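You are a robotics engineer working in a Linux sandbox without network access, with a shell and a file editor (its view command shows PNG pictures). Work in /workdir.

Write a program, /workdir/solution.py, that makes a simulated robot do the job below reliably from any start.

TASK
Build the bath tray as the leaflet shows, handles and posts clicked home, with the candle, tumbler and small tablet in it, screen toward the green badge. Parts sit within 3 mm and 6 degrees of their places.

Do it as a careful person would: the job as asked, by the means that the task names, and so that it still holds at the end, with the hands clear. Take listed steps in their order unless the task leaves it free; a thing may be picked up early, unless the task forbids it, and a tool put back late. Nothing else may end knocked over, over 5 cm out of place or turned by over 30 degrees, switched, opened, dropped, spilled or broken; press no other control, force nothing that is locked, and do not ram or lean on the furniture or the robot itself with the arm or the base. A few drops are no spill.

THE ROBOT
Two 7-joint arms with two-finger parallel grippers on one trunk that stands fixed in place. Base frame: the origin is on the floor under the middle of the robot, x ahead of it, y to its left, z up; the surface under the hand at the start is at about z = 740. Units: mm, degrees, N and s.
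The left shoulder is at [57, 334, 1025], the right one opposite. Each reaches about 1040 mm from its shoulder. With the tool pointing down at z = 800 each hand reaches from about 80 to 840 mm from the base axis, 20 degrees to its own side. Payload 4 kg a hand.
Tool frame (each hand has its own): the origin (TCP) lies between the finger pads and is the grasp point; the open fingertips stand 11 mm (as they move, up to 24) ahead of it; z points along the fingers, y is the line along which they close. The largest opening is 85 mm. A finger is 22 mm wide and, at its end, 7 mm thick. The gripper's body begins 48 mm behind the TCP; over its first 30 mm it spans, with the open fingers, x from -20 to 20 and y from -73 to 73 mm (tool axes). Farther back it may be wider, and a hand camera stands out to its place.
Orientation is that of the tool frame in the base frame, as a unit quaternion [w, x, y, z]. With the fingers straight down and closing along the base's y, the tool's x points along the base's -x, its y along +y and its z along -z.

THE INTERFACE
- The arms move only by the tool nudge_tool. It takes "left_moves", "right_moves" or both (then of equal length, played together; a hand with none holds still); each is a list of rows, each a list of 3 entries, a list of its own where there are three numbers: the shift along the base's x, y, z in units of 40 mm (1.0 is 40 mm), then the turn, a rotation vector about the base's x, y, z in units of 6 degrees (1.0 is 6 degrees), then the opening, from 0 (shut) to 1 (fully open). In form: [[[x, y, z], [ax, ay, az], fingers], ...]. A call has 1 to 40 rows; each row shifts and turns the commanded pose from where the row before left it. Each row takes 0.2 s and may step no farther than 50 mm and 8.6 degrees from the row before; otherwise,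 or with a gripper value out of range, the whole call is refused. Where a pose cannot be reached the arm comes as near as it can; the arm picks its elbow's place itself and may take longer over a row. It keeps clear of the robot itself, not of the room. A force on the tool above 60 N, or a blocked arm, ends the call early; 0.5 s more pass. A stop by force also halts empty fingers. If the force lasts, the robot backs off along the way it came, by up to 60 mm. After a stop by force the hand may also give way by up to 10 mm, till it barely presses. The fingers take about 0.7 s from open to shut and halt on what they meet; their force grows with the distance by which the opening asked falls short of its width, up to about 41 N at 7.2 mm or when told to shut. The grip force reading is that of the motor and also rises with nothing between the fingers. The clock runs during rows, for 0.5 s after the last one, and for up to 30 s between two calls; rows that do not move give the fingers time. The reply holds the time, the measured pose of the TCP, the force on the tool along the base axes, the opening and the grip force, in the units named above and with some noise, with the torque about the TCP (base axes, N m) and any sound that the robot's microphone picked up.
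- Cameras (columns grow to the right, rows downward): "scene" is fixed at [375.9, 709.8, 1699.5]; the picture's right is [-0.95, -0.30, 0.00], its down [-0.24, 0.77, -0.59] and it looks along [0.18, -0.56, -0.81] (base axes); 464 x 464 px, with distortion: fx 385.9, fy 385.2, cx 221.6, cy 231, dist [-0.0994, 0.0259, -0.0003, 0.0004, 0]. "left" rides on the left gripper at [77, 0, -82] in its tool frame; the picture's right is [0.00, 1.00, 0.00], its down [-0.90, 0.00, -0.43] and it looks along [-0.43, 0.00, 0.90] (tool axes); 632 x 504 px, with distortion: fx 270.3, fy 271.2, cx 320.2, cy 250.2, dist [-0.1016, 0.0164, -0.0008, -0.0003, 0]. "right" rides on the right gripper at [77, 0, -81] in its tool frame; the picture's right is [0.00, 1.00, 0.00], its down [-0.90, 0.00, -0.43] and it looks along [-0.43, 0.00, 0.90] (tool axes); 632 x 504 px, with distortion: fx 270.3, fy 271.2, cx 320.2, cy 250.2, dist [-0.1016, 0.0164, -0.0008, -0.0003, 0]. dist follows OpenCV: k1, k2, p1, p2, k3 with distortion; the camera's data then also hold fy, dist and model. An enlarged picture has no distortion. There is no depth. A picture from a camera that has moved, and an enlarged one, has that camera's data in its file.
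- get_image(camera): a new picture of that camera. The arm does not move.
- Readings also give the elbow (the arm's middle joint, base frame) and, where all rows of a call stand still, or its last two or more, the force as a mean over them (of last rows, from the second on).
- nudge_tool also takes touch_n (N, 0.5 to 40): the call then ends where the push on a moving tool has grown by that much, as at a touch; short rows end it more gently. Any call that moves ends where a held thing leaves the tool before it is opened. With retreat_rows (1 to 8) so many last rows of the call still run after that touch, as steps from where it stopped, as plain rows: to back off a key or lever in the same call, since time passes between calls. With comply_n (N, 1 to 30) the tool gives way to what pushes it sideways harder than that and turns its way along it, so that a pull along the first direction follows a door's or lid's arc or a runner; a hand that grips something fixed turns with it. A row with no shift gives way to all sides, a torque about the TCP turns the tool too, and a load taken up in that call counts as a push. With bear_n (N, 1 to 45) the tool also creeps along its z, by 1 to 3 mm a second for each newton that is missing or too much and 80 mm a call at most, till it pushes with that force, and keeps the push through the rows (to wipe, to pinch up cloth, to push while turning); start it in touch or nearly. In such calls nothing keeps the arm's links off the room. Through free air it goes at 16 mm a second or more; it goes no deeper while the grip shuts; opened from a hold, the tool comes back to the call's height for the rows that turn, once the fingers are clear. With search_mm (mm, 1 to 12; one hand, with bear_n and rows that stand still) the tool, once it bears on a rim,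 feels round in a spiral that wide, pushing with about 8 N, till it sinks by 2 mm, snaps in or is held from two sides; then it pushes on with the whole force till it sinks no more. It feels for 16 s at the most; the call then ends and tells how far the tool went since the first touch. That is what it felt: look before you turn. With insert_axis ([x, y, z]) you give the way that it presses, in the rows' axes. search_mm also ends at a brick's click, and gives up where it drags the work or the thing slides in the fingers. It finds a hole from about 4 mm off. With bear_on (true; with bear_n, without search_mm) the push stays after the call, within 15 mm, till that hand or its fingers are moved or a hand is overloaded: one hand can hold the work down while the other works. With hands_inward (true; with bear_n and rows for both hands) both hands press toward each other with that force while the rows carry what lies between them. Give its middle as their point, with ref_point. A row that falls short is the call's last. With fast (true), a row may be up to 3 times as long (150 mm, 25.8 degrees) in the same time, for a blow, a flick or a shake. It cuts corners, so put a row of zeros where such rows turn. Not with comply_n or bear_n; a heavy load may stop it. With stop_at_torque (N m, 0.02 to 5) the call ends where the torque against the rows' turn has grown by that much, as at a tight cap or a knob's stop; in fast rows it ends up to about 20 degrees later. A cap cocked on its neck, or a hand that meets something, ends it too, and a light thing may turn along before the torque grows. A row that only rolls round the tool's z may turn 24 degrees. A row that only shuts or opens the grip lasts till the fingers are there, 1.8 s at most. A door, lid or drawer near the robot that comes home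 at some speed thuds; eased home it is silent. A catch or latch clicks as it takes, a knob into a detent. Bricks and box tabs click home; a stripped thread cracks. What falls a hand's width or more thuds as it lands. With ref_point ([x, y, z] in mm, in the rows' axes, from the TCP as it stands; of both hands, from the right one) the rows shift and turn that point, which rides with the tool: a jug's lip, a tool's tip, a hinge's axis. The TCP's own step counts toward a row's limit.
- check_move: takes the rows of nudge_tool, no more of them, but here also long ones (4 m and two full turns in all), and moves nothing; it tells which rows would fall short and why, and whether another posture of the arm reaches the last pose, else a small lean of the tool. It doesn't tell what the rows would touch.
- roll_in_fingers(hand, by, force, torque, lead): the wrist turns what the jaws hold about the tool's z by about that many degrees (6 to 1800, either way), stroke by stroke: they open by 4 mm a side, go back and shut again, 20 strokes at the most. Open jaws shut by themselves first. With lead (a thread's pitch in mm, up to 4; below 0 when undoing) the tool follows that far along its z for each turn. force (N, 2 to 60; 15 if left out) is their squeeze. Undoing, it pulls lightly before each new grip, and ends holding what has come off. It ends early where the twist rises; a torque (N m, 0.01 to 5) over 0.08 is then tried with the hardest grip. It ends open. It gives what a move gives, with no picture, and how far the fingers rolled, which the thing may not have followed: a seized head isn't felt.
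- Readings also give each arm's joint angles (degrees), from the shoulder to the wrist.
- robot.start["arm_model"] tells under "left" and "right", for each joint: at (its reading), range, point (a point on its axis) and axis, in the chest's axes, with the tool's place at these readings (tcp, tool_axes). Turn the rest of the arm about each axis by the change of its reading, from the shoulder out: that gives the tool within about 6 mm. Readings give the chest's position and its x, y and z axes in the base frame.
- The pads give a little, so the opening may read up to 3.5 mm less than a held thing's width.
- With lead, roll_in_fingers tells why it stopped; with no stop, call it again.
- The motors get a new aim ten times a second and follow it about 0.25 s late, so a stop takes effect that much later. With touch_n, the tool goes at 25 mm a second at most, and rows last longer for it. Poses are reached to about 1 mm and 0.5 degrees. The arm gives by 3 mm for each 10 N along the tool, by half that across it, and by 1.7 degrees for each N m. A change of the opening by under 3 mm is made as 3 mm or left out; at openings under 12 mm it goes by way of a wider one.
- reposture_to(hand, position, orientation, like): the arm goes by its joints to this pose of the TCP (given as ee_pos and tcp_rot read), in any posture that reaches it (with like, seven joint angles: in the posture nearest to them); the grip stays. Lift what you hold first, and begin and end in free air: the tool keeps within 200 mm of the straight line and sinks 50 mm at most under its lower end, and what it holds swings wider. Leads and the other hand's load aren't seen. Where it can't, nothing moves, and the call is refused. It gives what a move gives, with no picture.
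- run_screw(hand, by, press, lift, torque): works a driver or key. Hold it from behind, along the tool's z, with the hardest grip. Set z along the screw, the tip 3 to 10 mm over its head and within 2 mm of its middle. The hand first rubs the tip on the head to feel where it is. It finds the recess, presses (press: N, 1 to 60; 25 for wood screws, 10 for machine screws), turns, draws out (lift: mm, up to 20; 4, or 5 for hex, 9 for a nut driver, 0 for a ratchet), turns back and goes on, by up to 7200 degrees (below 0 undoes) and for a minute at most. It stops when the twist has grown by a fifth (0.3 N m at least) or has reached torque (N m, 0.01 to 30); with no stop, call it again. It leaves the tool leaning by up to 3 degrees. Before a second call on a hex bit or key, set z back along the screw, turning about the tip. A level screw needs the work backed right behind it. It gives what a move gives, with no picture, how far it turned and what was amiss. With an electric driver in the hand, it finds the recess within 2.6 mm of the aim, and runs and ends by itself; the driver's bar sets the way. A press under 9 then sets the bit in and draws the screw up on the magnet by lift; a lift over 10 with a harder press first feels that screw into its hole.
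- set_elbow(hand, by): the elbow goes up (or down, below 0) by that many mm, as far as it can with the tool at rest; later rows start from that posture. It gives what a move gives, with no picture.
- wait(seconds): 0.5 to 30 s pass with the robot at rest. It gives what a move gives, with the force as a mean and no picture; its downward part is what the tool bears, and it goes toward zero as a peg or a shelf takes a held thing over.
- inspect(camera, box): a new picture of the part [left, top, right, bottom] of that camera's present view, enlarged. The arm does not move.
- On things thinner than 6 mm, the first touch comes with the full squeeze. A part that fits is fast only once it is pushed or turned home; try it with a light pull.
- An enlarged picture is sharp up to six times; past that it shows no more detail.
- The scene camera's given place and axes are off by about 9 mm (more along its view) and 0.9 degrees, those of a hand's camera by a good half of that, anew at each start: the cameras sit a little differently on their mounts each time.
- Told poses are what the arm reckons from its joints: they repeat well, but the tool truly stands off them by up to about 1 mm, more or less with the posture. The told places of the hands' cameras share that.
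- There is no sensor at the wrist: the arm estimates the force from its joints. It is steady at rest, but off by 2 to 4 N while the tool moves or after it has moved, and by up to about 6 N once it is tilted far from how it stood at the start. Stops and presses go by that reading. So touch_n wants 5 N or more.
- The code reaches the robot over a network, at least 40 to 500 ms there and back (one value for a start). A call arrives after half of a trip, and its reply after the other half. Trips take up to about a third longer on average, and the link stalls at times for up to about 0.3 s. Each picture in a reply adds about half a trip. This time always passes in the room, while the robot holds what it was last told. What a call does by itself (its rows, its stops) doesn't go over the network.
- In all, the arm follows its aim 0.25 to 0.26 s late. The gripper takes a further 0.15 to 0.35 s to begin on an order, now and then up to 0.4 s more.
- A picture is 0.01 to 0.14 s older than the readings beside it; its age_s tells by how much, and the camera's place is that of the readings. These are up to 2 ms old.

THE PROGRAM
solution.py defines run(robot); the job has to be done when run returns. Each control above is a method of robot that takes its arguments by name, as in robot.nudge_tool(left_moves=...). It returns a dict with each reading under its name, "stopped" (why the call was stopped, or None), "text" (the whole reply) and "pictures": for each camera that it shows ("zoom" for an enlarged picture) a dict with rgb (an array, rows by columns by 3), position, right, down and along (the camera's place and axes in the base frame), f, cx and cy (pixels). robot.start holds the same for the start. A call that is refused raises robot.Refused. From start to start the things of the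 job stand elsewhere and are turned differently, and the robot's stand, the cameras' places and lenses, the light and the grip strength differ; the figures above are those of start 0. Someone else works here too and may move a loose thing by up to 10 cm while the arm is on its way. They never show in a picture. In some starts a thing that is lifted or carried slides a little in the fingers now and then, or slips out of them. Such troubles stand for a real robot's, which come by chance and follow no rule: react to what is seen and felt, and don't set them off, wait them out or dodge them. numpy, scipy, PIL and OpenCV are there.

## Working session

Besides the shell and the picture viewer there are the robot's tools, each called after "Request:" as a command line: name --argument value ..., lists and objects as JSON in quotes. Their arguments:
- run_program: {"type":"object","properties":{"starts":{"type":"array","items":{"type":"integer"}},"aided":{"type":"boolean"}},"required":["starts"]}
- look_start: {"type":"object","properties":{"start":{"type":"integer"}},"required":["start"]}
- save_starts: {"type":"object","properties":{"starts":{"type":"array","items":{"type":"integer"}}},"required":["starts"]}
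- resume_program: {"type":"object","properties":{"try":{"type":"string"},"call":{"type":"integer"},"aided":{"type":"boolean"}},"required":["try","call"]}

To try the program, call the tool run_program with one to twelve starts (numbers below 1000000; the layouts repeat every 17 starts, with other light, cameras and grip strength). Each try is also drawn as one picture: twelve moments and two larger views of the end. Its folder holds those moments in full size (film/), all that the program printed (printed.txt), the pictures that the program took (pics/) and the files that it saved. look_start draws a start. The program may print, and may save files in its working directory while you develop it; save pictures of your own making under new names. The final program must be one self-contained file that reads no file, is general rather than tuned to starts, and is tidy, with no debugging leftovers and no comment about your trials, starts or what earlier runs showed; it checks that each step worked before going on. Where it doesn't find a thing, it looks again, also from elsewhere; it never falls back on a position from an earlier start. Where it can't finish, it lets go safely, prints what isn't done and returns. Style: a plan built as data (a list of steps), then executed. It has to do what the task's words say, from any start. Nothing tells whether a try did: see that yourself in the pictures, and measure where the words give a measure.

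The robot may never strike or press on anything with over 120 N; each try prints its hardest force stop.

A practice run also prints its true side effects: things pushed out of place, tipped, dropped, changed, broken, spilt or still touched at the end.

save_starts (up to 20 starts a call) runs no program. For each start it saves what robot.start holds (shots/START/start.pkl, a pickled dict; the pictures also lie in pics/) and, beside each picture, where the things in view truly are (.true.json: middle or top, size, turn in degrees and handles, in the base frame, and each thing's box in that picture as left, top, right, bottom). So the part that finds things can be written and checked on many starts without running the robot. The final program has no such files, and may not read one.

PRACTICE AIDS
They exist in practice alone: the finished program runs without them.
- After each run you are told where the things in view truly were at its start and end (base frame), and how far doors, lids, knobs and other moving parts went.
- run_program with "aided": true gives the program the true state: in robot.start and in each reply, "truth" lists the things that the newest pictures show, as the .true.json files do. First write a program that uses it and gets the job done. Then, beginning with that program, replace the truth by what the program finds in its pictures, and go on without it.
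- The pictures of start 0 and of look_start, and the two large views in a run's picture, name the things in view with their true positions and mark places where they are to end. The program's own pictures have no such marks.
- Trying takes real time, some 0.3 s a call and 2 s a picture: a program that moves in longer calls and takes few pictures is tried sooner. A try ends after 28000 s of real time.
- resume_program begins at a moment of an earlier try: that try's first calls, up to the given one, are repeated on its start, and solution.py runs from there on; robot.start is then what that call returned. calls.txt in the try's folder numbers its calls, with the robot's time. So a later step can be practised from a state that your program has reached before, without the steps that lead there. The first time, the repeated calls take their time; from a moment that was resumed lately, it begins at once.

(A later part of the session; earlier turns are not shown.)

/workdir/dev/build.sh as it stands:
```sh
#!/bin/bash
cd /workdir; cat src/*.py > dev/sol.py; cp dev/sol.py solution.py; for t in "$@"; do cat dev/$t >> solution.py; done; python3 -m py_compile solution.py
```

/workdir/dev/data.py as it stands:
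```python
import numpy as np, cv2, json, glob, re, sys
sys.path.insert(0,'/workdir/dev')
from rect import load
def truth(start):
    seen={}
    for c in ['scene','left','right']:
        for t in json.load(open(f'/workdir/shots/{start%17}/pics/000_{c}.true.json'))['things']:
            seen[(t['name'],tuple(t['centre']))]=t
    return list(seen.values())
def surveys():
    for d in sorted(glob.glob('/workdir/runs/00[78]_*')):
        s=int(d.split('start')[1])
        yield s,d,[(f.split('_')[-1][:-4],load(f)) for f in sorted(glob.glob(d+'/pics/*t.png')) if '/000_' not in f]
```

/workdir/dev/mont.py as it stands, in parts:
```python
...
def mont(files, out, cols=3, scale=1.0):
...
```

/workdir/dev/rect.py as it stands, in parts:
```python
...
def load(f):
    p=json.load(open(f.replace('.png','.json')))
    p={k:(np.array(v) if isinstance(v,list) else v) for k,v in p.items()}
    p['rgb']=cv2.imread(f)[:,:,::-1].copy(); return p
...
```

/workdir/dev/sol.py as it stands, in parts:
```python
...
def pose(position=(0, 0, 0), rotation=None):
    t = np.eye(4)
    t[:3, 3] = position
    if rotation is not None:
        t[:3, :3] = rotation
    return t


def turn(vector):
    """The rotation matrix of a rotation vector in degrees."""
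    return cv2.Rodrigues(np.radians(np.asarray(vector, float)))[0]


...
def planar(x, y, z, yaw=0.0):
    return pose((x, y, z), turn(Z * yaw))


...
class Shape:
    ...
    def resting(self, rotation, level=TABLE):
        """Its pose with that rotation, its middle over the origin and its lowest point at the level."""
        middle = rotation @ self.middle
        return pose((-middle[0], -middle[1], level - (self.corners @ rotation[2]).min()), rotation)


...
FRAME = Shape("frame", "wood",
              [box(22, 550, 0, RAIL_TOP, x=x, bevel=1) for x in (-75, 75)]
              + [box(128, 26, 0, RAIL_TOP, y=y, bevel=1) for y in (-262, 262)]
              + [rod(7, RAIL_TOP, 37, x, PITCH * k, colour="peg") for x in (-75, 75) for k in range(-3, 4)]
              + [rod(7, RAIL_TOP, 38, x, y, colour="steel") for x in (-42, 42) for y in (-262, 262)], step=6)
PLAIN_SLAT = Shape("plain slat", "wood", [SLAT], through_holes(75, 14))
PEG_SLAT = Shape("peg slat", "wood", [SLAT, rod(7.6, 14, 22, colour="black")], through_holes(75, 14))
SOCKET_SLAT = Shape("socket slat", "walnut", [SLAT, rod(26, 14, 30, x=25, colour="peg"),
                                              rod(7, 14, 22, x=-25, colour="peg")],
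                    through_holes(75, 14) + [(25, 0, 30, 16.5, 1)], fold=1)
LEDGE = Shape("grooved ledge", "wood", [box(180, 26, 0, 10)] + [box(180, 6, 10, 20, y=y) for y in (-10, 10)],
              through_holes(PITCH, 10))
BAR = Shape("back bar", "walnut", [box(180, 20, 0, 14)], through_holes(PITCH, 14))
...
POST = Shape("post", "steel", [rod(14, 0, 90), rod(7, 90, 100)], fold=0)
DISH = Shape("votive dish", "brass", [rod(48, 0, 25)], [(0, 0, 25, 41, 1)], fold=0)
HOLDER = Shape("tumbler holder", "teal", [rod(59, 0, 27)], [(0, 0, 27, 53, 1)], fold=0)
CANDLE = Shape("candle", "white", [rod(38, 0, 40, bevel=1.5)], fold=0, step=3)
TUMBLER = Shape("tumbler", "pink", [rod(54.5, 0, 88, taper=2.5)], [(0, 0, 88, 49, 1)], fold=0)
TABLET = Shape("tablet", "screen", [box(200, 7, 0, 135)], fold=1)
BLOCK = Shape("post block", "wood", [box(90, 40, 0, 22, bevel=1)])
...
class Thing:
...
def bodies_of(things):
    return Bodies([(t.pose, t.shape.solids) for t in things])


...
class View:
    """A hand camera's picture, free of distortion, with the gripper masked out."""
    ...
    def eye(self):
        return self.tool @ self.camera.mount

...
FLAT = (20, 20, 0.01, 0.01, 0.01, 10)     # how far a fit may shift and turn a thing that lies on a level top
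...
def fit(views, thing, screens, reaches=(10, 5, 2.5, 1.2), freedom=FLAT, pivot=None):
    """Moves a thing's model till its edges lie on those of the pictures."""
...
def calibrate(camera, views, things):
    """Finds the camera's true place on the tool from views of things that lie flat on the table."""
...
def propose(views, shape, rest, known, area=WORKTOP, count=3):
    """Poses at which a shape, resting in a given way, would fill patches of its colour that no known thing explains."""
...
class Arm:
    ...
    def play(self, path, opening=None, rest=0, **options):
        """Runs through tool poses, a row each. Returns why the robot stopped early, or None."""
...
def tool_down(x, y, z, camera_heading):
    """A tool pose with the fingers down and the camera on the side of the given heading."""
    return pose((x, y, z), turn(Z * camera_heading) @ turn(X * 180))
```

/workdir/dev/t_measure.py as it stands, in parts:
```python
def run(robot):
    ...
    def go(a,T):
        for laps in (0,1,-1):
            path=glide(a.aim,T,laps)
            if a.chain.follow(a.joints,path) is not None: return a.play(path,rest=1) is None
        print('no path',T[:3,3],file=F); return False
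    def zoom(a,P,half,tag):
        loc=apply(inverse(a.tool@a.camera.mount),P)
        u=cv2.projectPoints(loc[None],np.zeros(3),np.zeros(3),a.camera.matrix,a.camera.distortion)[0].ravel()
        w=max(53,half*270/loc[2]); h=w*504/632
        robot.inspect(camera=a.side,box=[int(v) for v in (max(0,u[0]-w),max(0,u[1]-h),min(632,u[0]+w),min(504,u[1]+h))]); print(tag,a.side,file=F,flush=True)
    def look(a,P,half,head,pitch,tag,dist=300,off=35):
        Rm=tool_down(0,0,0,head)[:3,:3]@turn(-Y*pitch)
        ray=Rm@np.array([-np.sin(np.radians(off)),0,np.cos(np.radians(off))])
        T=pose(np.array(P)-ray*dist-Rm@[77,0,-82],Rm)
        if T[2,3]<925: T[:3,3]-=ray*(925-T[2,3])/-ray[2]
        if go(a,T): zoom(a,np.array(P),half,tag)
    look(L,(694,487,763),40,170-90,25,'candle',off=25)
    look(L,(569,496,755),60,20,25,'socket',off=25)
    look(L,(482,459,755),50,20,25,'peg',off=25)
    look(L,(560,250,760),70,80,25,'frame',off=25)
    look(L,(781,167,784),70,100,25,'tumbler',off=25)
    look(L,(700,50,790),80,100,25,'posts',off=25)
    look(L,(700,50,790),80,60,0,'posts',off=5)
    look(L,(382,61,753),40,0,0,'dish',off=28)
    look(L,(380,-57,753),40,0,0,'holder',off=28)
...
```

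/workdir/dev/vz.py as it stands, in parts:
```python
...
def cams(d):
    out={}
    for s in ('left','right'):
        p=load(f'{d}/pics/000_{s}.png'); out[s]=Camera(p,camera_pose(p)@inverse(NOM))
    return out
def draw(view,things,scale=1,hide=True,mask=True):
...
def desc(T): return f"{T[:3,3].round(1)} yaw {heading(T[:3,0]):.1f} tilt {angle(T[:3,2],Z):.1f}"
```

Request:
run_program --starts '[51]'

```text
start 51: the program crashed; ended at 31 s after 14 calls; force stops 0; side effects: none; picture: runs/009_start51/film.png
truly, at the start (base frame, mm): bath tray frame middle [535.0, 12.0, 759.0], turned -91.0 degrees; peg slat middle [482.0, 459.0, 751.0], turned 179.0 degrees; plain slat middle [482.0, -386.0, 747.0], turned -1.0 degrees; socket slat middle [569.0, 496.0, 755.0], turned -163.0 degrees; plain slat middle [374.0, 366.0, 747.0], turned -166.0 degrees; socket slat middle [545.0, -399.0, 755.0], turned 0.0 degrees; plain slat middle [754.0, 316.0, 747.0], turned 40.0 degrees; peg slat middle [389.0, -444.0, 751.0], turned -17.0 degrees; back bar middle [702.0, -391.0, 747.0], turned 110.0 degrees; grooved ledge middle [602.0, -407.0, 750.0], turned -86.0 degrees; votive dish middle [382.0, 61.0, 753.0], turned -21.0 degrees; tumbler holder middle [380.0, -57.0, 754.0], turned -132.0 degrees; votive candle middle [694.0, 487.0, 763.0], turned -7.0 degrees; tumbler middle [781.0, 167.0, 784.0], turned 50.0 degrees; small tablet middle [728.0, -178.0, 814.0], turned -76.0 degrees; tray handle middle [361.0, 189.0, 751.0], turned -137.0 degrees
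truly, at the end (base frame, mm): bath tray frame middle [535.0, 12.0, 759.0], turned -91.0 degrees; peg slat middle [482.0, 459.0, 751.0], turned 179.0 degrees; plain slat middle [482.0, -386.0, 747.0], turned -1.0 degrees; socket slat middle [569.0, 496.0, 755.0], turned -163.0 degrees; plain slat middle [374.0, 366.0, 747.0], turned -166.0 degrees; socket slat middle [545.0, -399.0, 755.0], turned 0.0 degrees; plain slat middle [754.0, 316.0, 747.0], turned 40.0 degrees; peg slat middle [389.0, -444.0, 751.0], turned -17.0 degrees; back bar middle [702.0, -391.0, 747.0], turned 110.0 degrees; grooved ledge middle [602.0, -407.0, 750.0], turned -86.0 degrees; votive dish middle [382.0, 61.0, 753.0], turned -21.0 degrees; tumbler holder middle [380.0, -57.0, 754.0], turned -132.0 degrees; votive candle middle [694.0, 487.0, 763.0], turned -7.0 degrees; tumbler middle [781.0, 167.0, 784.0], turned 50.0 degrees; small tablet middle [728.0, -178.0, 814.0], turned -76.0 degrees; tray handle middle [361.0, 189.0, 751.0], turned -137.0 degrees
Traceback (most recent call last):
  File "solution.py", line 726, in run
    zoom(R,np.array([560,120,1100]),190,'hand side')
    ~~~~^^^^^^^^^^^^^^^^^^^^^^^^^^^^^^^^^^^^^^^^^^^^
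  File "solution.py", line 708, in zoom
    robot.inspect(camera=a.side,box=[int(v) for v in (max(0,u[0]-w),max(0,u[1]-h),min(632,u[0]+w),min(504,u[1]+h))]); print(tag,a.side,file=F,flush=True)
    ~~~~~~~~~~~~~^^^^^^^^^^^^^^^^^^^^^^^^^^^^^^^^^^^^^^^^^^^^^^^^^^^^^^^^^^^^^^^^^^^^^^^^^^^^^^^^^^^^^^^^^^^^^^^^^^^
Refused: -227628876 is not a number from 0 to 632
```

```bash
cd /workdir; d=$(ls -d runs/* | tail -1); echo $d; cat $d/o.txt; ls $d/pics | grep zoom.png | tr '\n' ' '
```

```text
runs/009_start51
no path [718.0346347  623.30718684 925.        ]
no path [708.02186033 546.59981907 925.        ]
no path [621.02186033 509.59981907 925.        ]
frame left
tumbler left
posts left
no path [ 674.57336141    5.9597701  1006.85840943]
dish left
holder left
no path [ 560. -200. 1080.]
006_zoom.png 009_zoom.png 011_zoom.png 014_zoom.png 016_zoom.png 
```

```bash
cd /workdir; python3 - <<'E'
s=open('dev/t_measure.py').read()
s=s[:s.index("    look(L,(694")]+'''    look(L,(694,487,763),40,-100,0,'candle',off=50)
    look(L,(569,496,755),60,-60,0,'socket',off=50)
    look(L,(482,459,755),50,20,0,'peg',off=50)
    look(L,(700,50,790),80,150,0,'posts',off=15)
    go(L,tool_down(520,150,880,0))
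    go(R,pose((560,-150,1020),tool_down(0,0,0,-90)[:3,:3]@turn(-Y*55)))
    zoom(R,np.array([560,150,980]),190,'hand side')
    go(L,tool_down(560,150,880,90))
    zoom(R,np.array([560,150,940]),130,'hand front 85')
    for w in (44,14):
        L.play([],opening=w,rest=4); zoom(R,np.array([560,150,940]),130,f'hand front {L.width}')
        robot.get_image(camera='left')
    print(L.tool.round(2).tolist(),file=F)
    go(L,tool_down(480,500,1040,0))
    look(R,(602,-470,755),50,-90,0,'ledge',off=50)
    look(R,(728,-178,790),110,-90,0,'tablet side',off=48,dist=330)
    look(R,(740,-178,790),120,-70,-15,'tablet back',off=45)
    look(R,(728,-178,790),120,-130,10,'tablet front',off=25)
    look(R,(700,50,790),80,-140,10,'posts',off=40)
    go(R,tool_down(480,-500,1040,0))
'''
open('dev/t_measure.py','w').write(s)
E
dev/build.sh t_measure.py
```

```text
(no output)
```

Request:
run_program --starts '[51]'

```text
start 51: the program ran to its end; ended at 60 s after 29 calls; force stops 0; side effects: none; picture: runs/010_start51/film.png
truly, at the start (base frame, mm): bath tray frame middle [535.0, 12.0, 759.0], turned -91.0 degrees; peg slat middle [482.0, 459.0, 751.0], turned 179.0 degrees; plain slat middle [482.0, -386.0, 747.0], turned -1.0 degrees; socket slat middle [569.0, 496.0, 755.0], turned -163.0 degrees; plain slat middle [374.0, 366.0, 747.0], turned -166.0 degrees; socket slat middle [545.0, -399.0, 755.0], turned 0.0 degrees; plain slat middle [754.0, 316.0, 747.0], turned 40.0 degrees; peg slat middle [389.0, -444.0, 751.0], turned -17.0 degrees; back bar middle [702.0, -391.0, 747.0], turned 110.0 degrees; grooved ledge middle [602.0, -407.0, 750.0], turned -86.0 degrees; votive dish middle [382.0, 61.0, 753.0], turned -21.0 degrees;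 tumbler holder middle [380.0, -57.0, 754.0], turned -132.0 degrees; votive candle middle [694.0, 487.0, 763.0], turned -7.0 degrees; tumbler middle [781.0, 167.0, 784.0], turned 50.0 degrees; small tablet middle [728.0, -178.0, 814.0], turned -76.0 degrees; tray handle middle [361.0, 189.0, 751.0], turned -137.0 degrees
truly, at the end (base frame, mm): bath tray frame middle [535.0, 12.0, 759.0], turned -91.0 degrees; peg slat middle [482.0, 459.0, 751.0], turned 179.0 degrees; plain slat middle [482.0, -386.0, 747.0], turned -1.0 degrees; socket slat middle [569.0, 496.0, 755.0], turned -163.0 degrees; plain slat middle [374.0, 366.0, 747.0], turned -166.0 degrees; socket slat middle [545.0, -399.0, 755.0], turned 0.0 degrees; plain slat middle [754.0, 316.0, 747.0], turned 40.0 degrees; peg slat middle [389.0, -444.0, 751.0], turned -17.0 degrees; back bar middle [702.0, -391.0, 747.0], turned 110.0 degrees; grooved ledge middle [602.0, -407.0, 750.0], turned -86.0 degrees; votive dish middle [382.0, 61.0, 753.0], turned -21.0 degrees; tumbler holder middle [380.0, -57.0, 754.0], turned -132.0 degrees; votive candle middle [694.0, 487.0, 763.0], turned -7.0 degrees; tumbler middle [781.0, 167.0, 784.0], turned 50.0 degrees; small tablet middle [728.0, -178.0, 814.0], turned -76.0 degrees; tray handle middle [361.0, 189.0, 751.0], turned -137.0 degrees
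```

```bash
cd /workdir; d=$(ls -d runs/* | tail -1); echo $d; cat $d/o.txt; ls $d/pics | grep .png | tr '\n' ' '
```

```text
runs/010_start51
candle left
socket left
peg left
no path [699.44079568  50.32285677 997.77774789]
hand side right
hand front 85 right
hand front 44.1 right
hand front 14.0 right
[[-0.0, 1.0, 0.0, 559.4], [1.0, 0.0, 0.0, 150.8], [-0.0, 0.0, -1.0, 879.9], [0.0, 0.0, 0.0, 1.0]]
ledge right
tablet side right
no path [ 773.12358141 -269.00629197  950.67263691]
tablet front right
posts right
000_left.png 000_right.png 000_scene.png 006_zoom.png 009_zoom.png 011_zoom.png 015_zoom.png 018_zoom.png 020_zoom.png 021_left.png 024_zoom.png 025_left.png 029_zoom.png 031_zoom.png 034_zoom.png 036_zoom.png 
```

```bash
cd /workdir; cd dev; cat > m51.py <<'E'
from vz import *
s,d,pics=[x for x in surveys() if x[0]==51][0]
C=cams(d); V=[View(p,C[h],85) for h,p in pics]; T=truth(s)
SH={'bath tray frame':(FRAME,90),'peg slat':(PEG_SLAT,90),'plain slat':(PLAIN_SLAT,90),'socket slat':(SOCKET_SLAT,90),'back bar':(BAR,0),'grooved ledge':(LEDGE,0),'votive dish':(DISH,0),'tumbler holder':(HOLDER,0),'votive candle':(CANDLE,0),'tumbler':(TUMBLER,0)}
th=[Thing(SH[t['name']][0],planar(*t['centre'][:2],740,t['yaw']+SH[t['name']][1])) for t in T if t['name'] in SH]
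for h in C: calibrate(C[h],[v for v in V if v.camera is C[h]],[t for t in th if t.shape in (FRAME,PLAIN_SLAT,PEG_SLAT)])
V=[View(p,C[h],85) for h,p in pics]
M={}
for k,f,h in [('frame','009_start51/pics/006','left'),('tumbler','009_start51/pics/009','left'),('posts','009_start51/pics/011','left'),('dish','009_start51/pics/014','left'),('holder','009_start51/pics/016','left'),('candle','010_start51/pics/006','left'),('socket','010_start51/pics/009','left'),('peg','010_start51/pics/011','left'),('hs','010_start51/pics/015','right'),('h85','010_start51/pics/018','right'),('h44','010_start51/pics/020','right'),('h14','010_start51/pics/024','right'),('ledge','010_start51/pics/029','right'),('tside','010_start51/pics/031','right'),('tfront','010_start51/pics/034','right'),('posts2','010_start51/pics/036','right')]:
    M[k]=View(load(f'/workdir/runs/{f}_zoom.png'),C[h],85)
E
cat > t2.py <<'E'
from m51 import *
tab=Thing(TABLET,pose((728,-178,814),turn(Z*-76)@turn(X*-16))@pose((0,0,-67.5)))
bl=Thing(BLOCK,propose(V,BLOCK,BLOCK.resting(np.eye(3)),th,area=((620,800),(-50,150)))[0][1])
th+=[tab,bl]
for t in th:
    f=fit(V,t,bodies_of(o for o in th if o is not t),freedom=(9,9,9,3,3,5) if t is tab else FLAT); t.pose=f.pose
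    print(t.shape.name,desc(f.pose),round(f.support,2),f.count,round(f.doubt,2))
th+=[Thing(POST,bl.pose@pose((x,0,4))) for x in (-25,25)]
mont([draw(M[k],th) for k in ['frame','tumbler','posts','candle','socket','ledge','tside','tfront','posts2']],'m.png',3)
E
python3 t2.py
```

```text
frame [535.1  12.1 740. ] yaw -0.8 tilt 0.0 0.63 8199 0.08
peg slat [483. 460. 740.] yaw -90.9 tilt 0.0 0.8 1343 0.15
plain slat [ 481.7 -385.4  740. ] yaw 89.0 tilt 0.0 0.76 1525 0.14
socket slat [570. 496. 740.] yaw -72.7 tilt 0.0 0.78 1389 0.14
plain slat [374.8 366.4 740. ] yaw -75.8 tilt 0.0 0.76 1239 0.16
socket slat [ 544.7 -398.5  740. ] yaw 90.2 tilt 0.0 0.68 1732 0.13
plain slat [754.6 316.  740. ] yaw 129.9 tilt 0.0 0.87 1063 0.16
peg slat [ 389.  -443.2  740. ] yaw 73.1 tilt 0.0 0.75 1561 0.16
back bar [ 701.6 -389.7  740. ] yaw 109.6 tilt 0.0 0.71 1226 0.21
grooved ledge [ 601.7 -406.3  740. ] yaw -86.4 tilt 0.0 0.72 2105 0.17
votive dish [382.6  60.9 740. ] yaw -21.0 tilt 0.0 0.66 768 0.18
tumbler holder [380.3 -56.8 740. ] yaw -132.0 tilt 0.0 0.61 1035 0.15
candle [695.2 487.3 740. ] yaw -7.0 tilt 0.0 0.63 413 0.19
tumbler [782.2 167.2 740. ] yaw 50.0 tilt 0.0 0.72 543 0.15
tablet [ 712.1 -182.1  746.8] yaw -75.8 tilt 14.6 0.64 1333 0.18
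post block [709.1   7.2 740. ] yaw 76.9 tilt 0.0 0.47 732 0.19
```

```bash
cd /workdir && wc -l src/*.py dev/*.py && cat src/a_geom.py src/b_shapes.py
```

```text
   78 src/a_geom.py
  216 src/b_shapes.py
  273 src/c_vision.py
  127 src/d_arm.py
   47 dev/base.py
   13 dev/data.py
   23 dev/kin.py
   10 dev/m51.py
   12 dev/mont.py
   20 dev/rect.py
  694 dev/sol.py
   16 dev/t1.py
    9 dev/t2.py
   40 dev/t_measure.py
   19 dev/t_survey.py
   22 dev/vz.py
 1619 total
"""Builds the bath tray of the leaflet with two arms and their hand cameras.

Lengths are in mm, angles in degrees, poses are 4 x 4 matrices.
"""
from dataclasses import dataclass, field
from itertools import product

import cv2
import numpy as np
from scipy.spatial.transform import Rotation

# ---------------------------------------------------------------- geometry

TABLE = 740.0
X, Y, Z = np.eye(3)


def pose(position=(0, 0, 0), rotation=None):
    t = np.eye(4)
    t[:3, 3] = position
    if rotation is not None:
        t[:3, :3] = rotation
    return t


def turn(vector):
    """The rotation matrix of a rotation vector in degrees."""
    return cv2.Rodrigues(np.radians(np.asarray(vector, float)))[0]


def turn_between(a, b):
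    """The rotation vector, in base axes, that turns pose a into pose b."""
    return Rotation.from_matrix(b[:3, :3] @ a[:3, :3].T).as_rotvec(degrees=True)


def planar(x, y, z, yaw=0.0):
    return pose((x, y, z), turn(Z * yaw))


def shifted(t, by):
    return pose(t[:3, 3] + by, t[:3, :3])


def inverse(t):
    return pose(-t[:3, :3].T @ t[:3, 3], t[:3, :3].T)


def apply(t, points):
    return np.asarray(points, float) @ t[:3, :3].T + t[:3, 3]


def norm(v):
    return np.linalg.norm(v, axis=-1)


def unit(v):
    return v / np.maximum(norm(v), 1e-9)[..., None]


def angle(a, b):
    return float(np.degrees(np.arccos(np.clip(unit(a) @ unit(b), -1, 1))))


def heading(v):
    return float(np.degrees(np.arctan2(v[1], v[0])))


def glide(a, b, laps=0, step=40.0, turn_step=7.5):
    """Poses from a to b: a straight line, a spin about the vertical (with whole laps added) and a tilt."""
    x, y, z, w = Rotation.from_matrix(b[:3, :3] @ a[:3, :3].T).as_quat(canonical=True)
    spin = np.degrees(2 * np.arctan2(z, w)) + 360 * laps
    tilt = turn_between(a, pose(rotation=turn(-Z * spin)) @ b)
    way = b[:3, 3] - a[:3, 3]
    n = int(max(1, np.ceil(norm(way) / step), np.ceil(np.hypot(spin, norm(tilt)) / turn_step)))
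    return [pose(a[:3, 3] + s * way, turn(Z * spin * s) @ turn(tilt * s) @ a[:3, :3])
            for s in np.arange(1, n + 1) / n]


# ---------------------------------------------------------------- shapes


@dataclass
class Solid:
    """A box, or a cylinder along its z (narrower by taper at its foot)."""
    pose: np.ndarray
    half: np.ndarray
    round: bool = False
    bevel: float = 0.0
    taper: float = 0.0
    colour: str = None

    def corners(self, grow=0.0):
        if not self.round:
            return apply(self.pose, np.array(list(product((-1, 1), repeat=3))) * (self.half + grow))
        rim = circle(16)
        return apply(self.pose, np.vstack([rim * (self.half[0] + grow - less) + Z * end * (self.half[2] + grow)
                                           for end, less in ((1, 0), (-1, self.taper))]))

    def edges(self, step):
        """Rows of point, tangent and the normals of the two faces that meet there."""
        rows = []
        if self.round:
            for end, less in ((1, 0), (-1, self.taper)):
                rows.append(ring_edges(Z * end * self.half[2], self.half[0] - less, end, 1, step))
        else:
            for k, a, b in product(range(3), (-1, 1), (-1, 1)):
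                along, first, second = np.roll(np.eye(3), -k, axis=0) * [[1], [a], [b]]
                reach = self.half[k] - self.bevel - 1
                at = np.linspace(-reach, reach, max(3, int(2 * reach / step)))[:, None] * along
                at += (first + second) * self.half
                rows.append(np.stack(np.broadcast_arrays(at, along, first, second), axis=1))
        rows = np.concatenate(rows) @ self.pose[:3, :3].T
        rows[:, 0] += self.pose[:3, 3]
        return rows


def circle(n):
    a = np.arange(n) * 2 * np.pi / n
    return np.column_stack([np.cos(a), np.sin(a), np.zeros(n)])


def ring_edges(centre, radius, facing, outward, step):
    rim = circle(max(16, int(2 * np.pi * radius / step)))
    return np.stack(np.broadcast_arrays(centre + rim * radius, np.cross(Z, rim), Z * facing, rim * outward), axis=1)


def box(length, width, foot, top, x=0.0, y=0.0, within=pose(), **more):
    return Solid(within @ pose((x, y, (foot + top) / 2)), np.array([length, width, top - foot]) / 2, **more)


def rod(diameter, foot, top, x=0.0, y=0.0, **more):
    return box(diameter, diameter, foot, top, x, y, round=True, **more)


class Bodies:
    """Many solids in one frame, for distances and lines of sight."""

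    def __init__(self, placed):
        placed = [(t @ s.pose, s) for t, solids in placed for s in solids]
        self.poses = np.array([t for t, _ in placed]).reshape(-1, 4, 4)
        self.half = np.array([s.half for _, s in placed]).reshape(-1, 3)
        self.round = np.array([s.round for _, s in placed], bool)

    def local(self, points, which):
        return (points - self.poses[which, None, :3, 3]) @ self.poses[which, :3, :3]

    def distance(self, points, limit=60.0):
        """Signed distance from each point to the nearest solid, up to the limit."""
        centres = self.poses[:, :3, 3]
        extent = (np.abs(self.poses[:, :3, :3]) @ self.half[..., None])[..., 0] + limit
        near = ((centres + extent > points.min(0)) & (centres - extent < points.max(0))).all(1)
        local, is_round = np.abs(self.local(points, near)), self.round[near]
        out = local - self.half[near, None]
        out[is_round, :, 0] = norm(local[is_round, :, :2]) - self.half[near][is_round, :1]
        out[is_round, :, 1] = -1e3
        return (norm(np.maximum(out, 0)) + np.minimum(out.max(2), 0)).min(0, initial=limit)

    def hide(self, points, eye, grow=0.0):
        """Which points cannot be seen from the eye."""
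        if not len(points):
            return np.zeros(0, bool)
        centres = self.poses[:, :3, 3]
        extent = (np.abs(self.poses[:, :3, :3]) @ self.half[..., None])[..., 0] + grow
        near = ((centres + extent > np.minimum(points.min(0), eye))
                & (centres - extent < np.maximum(points.max(0), eye))).all(1)
        start, half, is_round = self.local(points, near), self.half[near, None] + grow, self.round[near]
        way = self.local(eye[None], near) - start + 1e-9
        first, last = (-np.sign(way) * half - start) / way, (np.sign(way) * half - start) / way
        s, w = start[is_round, :, :2], way[is_round, :, :2]
        a, b = (w * w).sum(2), (s * w).sum(2)
        square = b * b - a * ((s * s).sum(2) - half[is_round, :, 0] ** 2)
        root = np.sign(square) * np.sqrt(np.abs(square))
        first[is_round, :, 0], last[is_round, :, 0] = (-b - root) / a, (-b + root) / a
        return (np.maximum(first.max(2), 0) < np.minimum(last.min(2), 1)).any(0)


class Shape:
    """A kind of thing: its solids, the rims of its holes (x, y, z, diameter, facing) and its colour.

    The origin is the middle of its underside. It looks the same after a turn by 360 / fold about z.
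    """

    def __init__(self, name, colour, solids, holes=(), fold=2, step=4.0):
        self.name, self.colour, self.solids, self.fold = name, colour, solids, fold
        self.bodies = Bodies([(pose(), solids)])
        self.cores = Bodies([(pose(), [Solid(s.pose, s.half - max(s.bevel, s.taper), s.round) for s in solids])])
        rows, self.bevels, self.plain = [], [], []
        for solid in solids:
            edges = solid.edges(step)
            others = Bodies([(pose(), [s for s in solids if s is not solid])])
            rows.append(edges[others.distance(edges[:, 0]) > 0.3])
            self.bevels += [solid.bevel] * len(rows[-1])
            self.plain += [solid.colour is None] * len(rows[-1])
        for x, y, z, diameter, facing in holes:
            rows.append(ring_edges((x, y, z), diameter / 2, facing, 1, step))
            rows[-1][:, 3] = rows[-1][:, 2]
            self.bevels += [0.0] * len(rows[-1])
            self.plain += [False] * len(rows[-1])
        self.edges, self.bevels, self.plain = np.concatenate(rows), np.array(self.bevels), np.array(self.plain)
        self.corners = np.vstack([s.corners() for s in solids])
        self.middle = (self.corners.min(0) + self.corners.max(0)) / 2
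        self.radius = norm(self.corners - self.middle).max()
        self.points = np.vstack([self.edges[::2, 0]] + [
            np.linspace(*s.corners().reshape(2, -1, 3)[:, ::2], int(s.half[2] / 5) + 2).reshape(-1, 3)
            for s in solids if s.round])

    def seen_edges(self, eye):
        """Points and tangents of the edges that face the eye, their outward side, and which are outline."""
        at, along, first, second = self.edges.transpose(1, 0, 2)
        sight = unit(eye - at)
        faces = np.stack([(first * sight).sum(1), (second * sight).sum(1)]) > 0
        outline = faces[0] != faces[1]
        out = unit(np.cross(along, sight))
        out *= np.where((out * (first + second)).sum(1) < 0, -1, 1)[:, None]
        at = at + self.bevels[:, None] * (np.where(outline[:, None], out, unit(first + second)) - first - second)
        keep = outline | (faces[0] & (self.bevels < 2))
        found = [(at[keep], out[keep], (outline & self.plain)[keep])]
        for s in self.solids:
            local = apply(inverse(s.pose), eye)
            if s.round and norm(local[:2]) > s.half[0] + 0.1 * abs(local[2]):
                spread = np.degrees(np.arccos(s.half[0] / norm(local[:2])))
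                up = np.linspace(-1, 1, max(3, int(s.half[2] / 1.5)) + 2)[1:-1, None]
                for side in (-1, 1):
                    radial = turn(Z * (heading(local) + side * spread)) @ X
                    line = apply(s.pose, radial * (s.half[0] - s.taper * (1 - up) / 2) + Z * up * s.half[2])
                    found.append((line, np.tile(s.pose[:3, :3] @ radial, (len(up), 1)),
                                  np.full(len(up), s.colour is None)))
        at, out, outline = (np.concatenate(column) for column in zip(*found))
        keep = ~self.cores.hide(at, eye, -0.3)
        return at[keep], out[keep], outline[keep]

    def resting(self, rotation, level=TABLE):
        """Its pose with that rotation, its middle over the origin and its lowest point at the level."""
        middle = rotation @ self.middle
        return pose((-middle[0], -middle[1], level - (self.corners @ rotation[2]).min()), rotation)


def through_holes(spacing, top):
    return [(x, 0, z, 9.6, facing) for x in (-spacing, spacing) for z, facing in ((0, -1), (top, 1))]


PITCH = 66.0        # from slat to slat
RAIL_TOP = 28.0
DECK = RAIL_TOP + 14.0
SLAT = box(176, 44, 0, 14)

FRAME = Shape("frame", "wood",
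              [box(22, 550, 0, RAIL_TOP, x=x, bevel=1) for x in (-75, 75)]
              + [box(128, 26, 0, RAIL_TOP, y=y, bevel=1) for y in (-262, 262)]
              + [rod(7, RAIL_TOP, 37, x, PITCH * k, colour="peg") for x in (-75, 75) for k in range(-3, 4)]
              + [rod(7, RAIL_TOP, 38, x, y, colour="steel") for x in (-42, 42) for y in (-262, 262)], step=6)
PLAIN_SLAT = Shape("plain slat", "wood", [SLAT], through_holes(75, 14))
PEG_SLAT = Shape("peg slat", "wood", [SLAT, rod(7.6, 14, 22, colour="black")], through_holes(75, 14))
SOCKET_SLAT = Shape("socket slat", "walnut", [SLAT, rod(26, 14, 30, x=25, colour="peg"),
                                              rod(7, 14, 22, x=-25, colour="peg")],
                    through_holes(75, 14) + [(25, 0, 30, 16.5, 1)], fold=1)
LEDGE = Shape("grooved ledge", "wood", [box(180, 26, 0, 10)] + [box(180, 6, 10, 20, y=y) for y in (-10, 10)],
              through_holes(PITCH, 10))
BAR = Shape("back bar", "walnut", [box(180, 20, 0, 14)], through_holes(PITCH, 14))
HANDLE = Shape("handle", "black", [box(112, 22, 21, 33, bevel=3.5)] + [rod(21.6, 0, 21, x=x) for x in (-42, 42)],
               step=3)
POST = Shape("post", "steel", [rod(14, 0, 90), rod(7, 90, 100)], fold=0)
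DISH = Shape("votive dish", "brass", [rod(48, 0, 25)], [(0, 0, 25, 41, 1)], fold=0)
HOLDER = Shape("tumbler holder", "teal", [rod(59, 0, 27)], [(0, 0, 27, 53, 1)], fold=0)
CANDLE = Shape("candle", "white", [rod(38, 0, 40, bevel=1.5)], fold=0, step=3)
TUMBLER = Shape("tumbler", "pink", [rod(54.5, 0, 88, taper=2.5)], [(0, 0, 88, 49, 1)], fold=0)
TABLET = Shape("tablet", "screen", [box(200, 7, 0, 135)], fold=1)
BLOCK = Shape("post block", "wood", [box(90, 40, 0, 22, bevel=1)])


def fingertip(width):
    """How far the fingertips stand ahead of the TCP at an opening."""
    return np.sqrt(57.5 ** 2 - (width / 2 - 5.5) ** 2) - 33.0


def hand_solids(width):
    """The fingers and their links, then the gripper's body, in the tool frame."""
    def link(side, a, b, broad, thick):
        a, b = np.array([0, side * a[0], a[1]]), np.array([0, side * b[0], b[1]])
        along = unit(b - a)
        return box(broad, thick, 0, norm(b - a), within=pose(a, np.column_stack([X, np.cross(along, X), along])))

    half, tip = width / 2, fingertip(width)
    elbow = (55 + width / 12, -72 - width / 4)
    solids = []
    for side in (-1, 1):
        solids += [link(side, (half + 3.75, tip), (half + 3.75, tip - 38), 22, 7.5),
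                   link(side, (half + 5, tip - 12), (half + 12, tip - 45), 15, 9),
                   link(side, (half + 2, tip - 49), (half + 31, tip - 58), 28, 14),
                   link(side, (half + 9, tip - 46), (13, -84), 39, 12),
                   link(side, (half + 25.5, tip - 57), elbow, 28, 13)]
    return solids + [box(40, 130, -100, -78), rod(78, -150, -70)]
```

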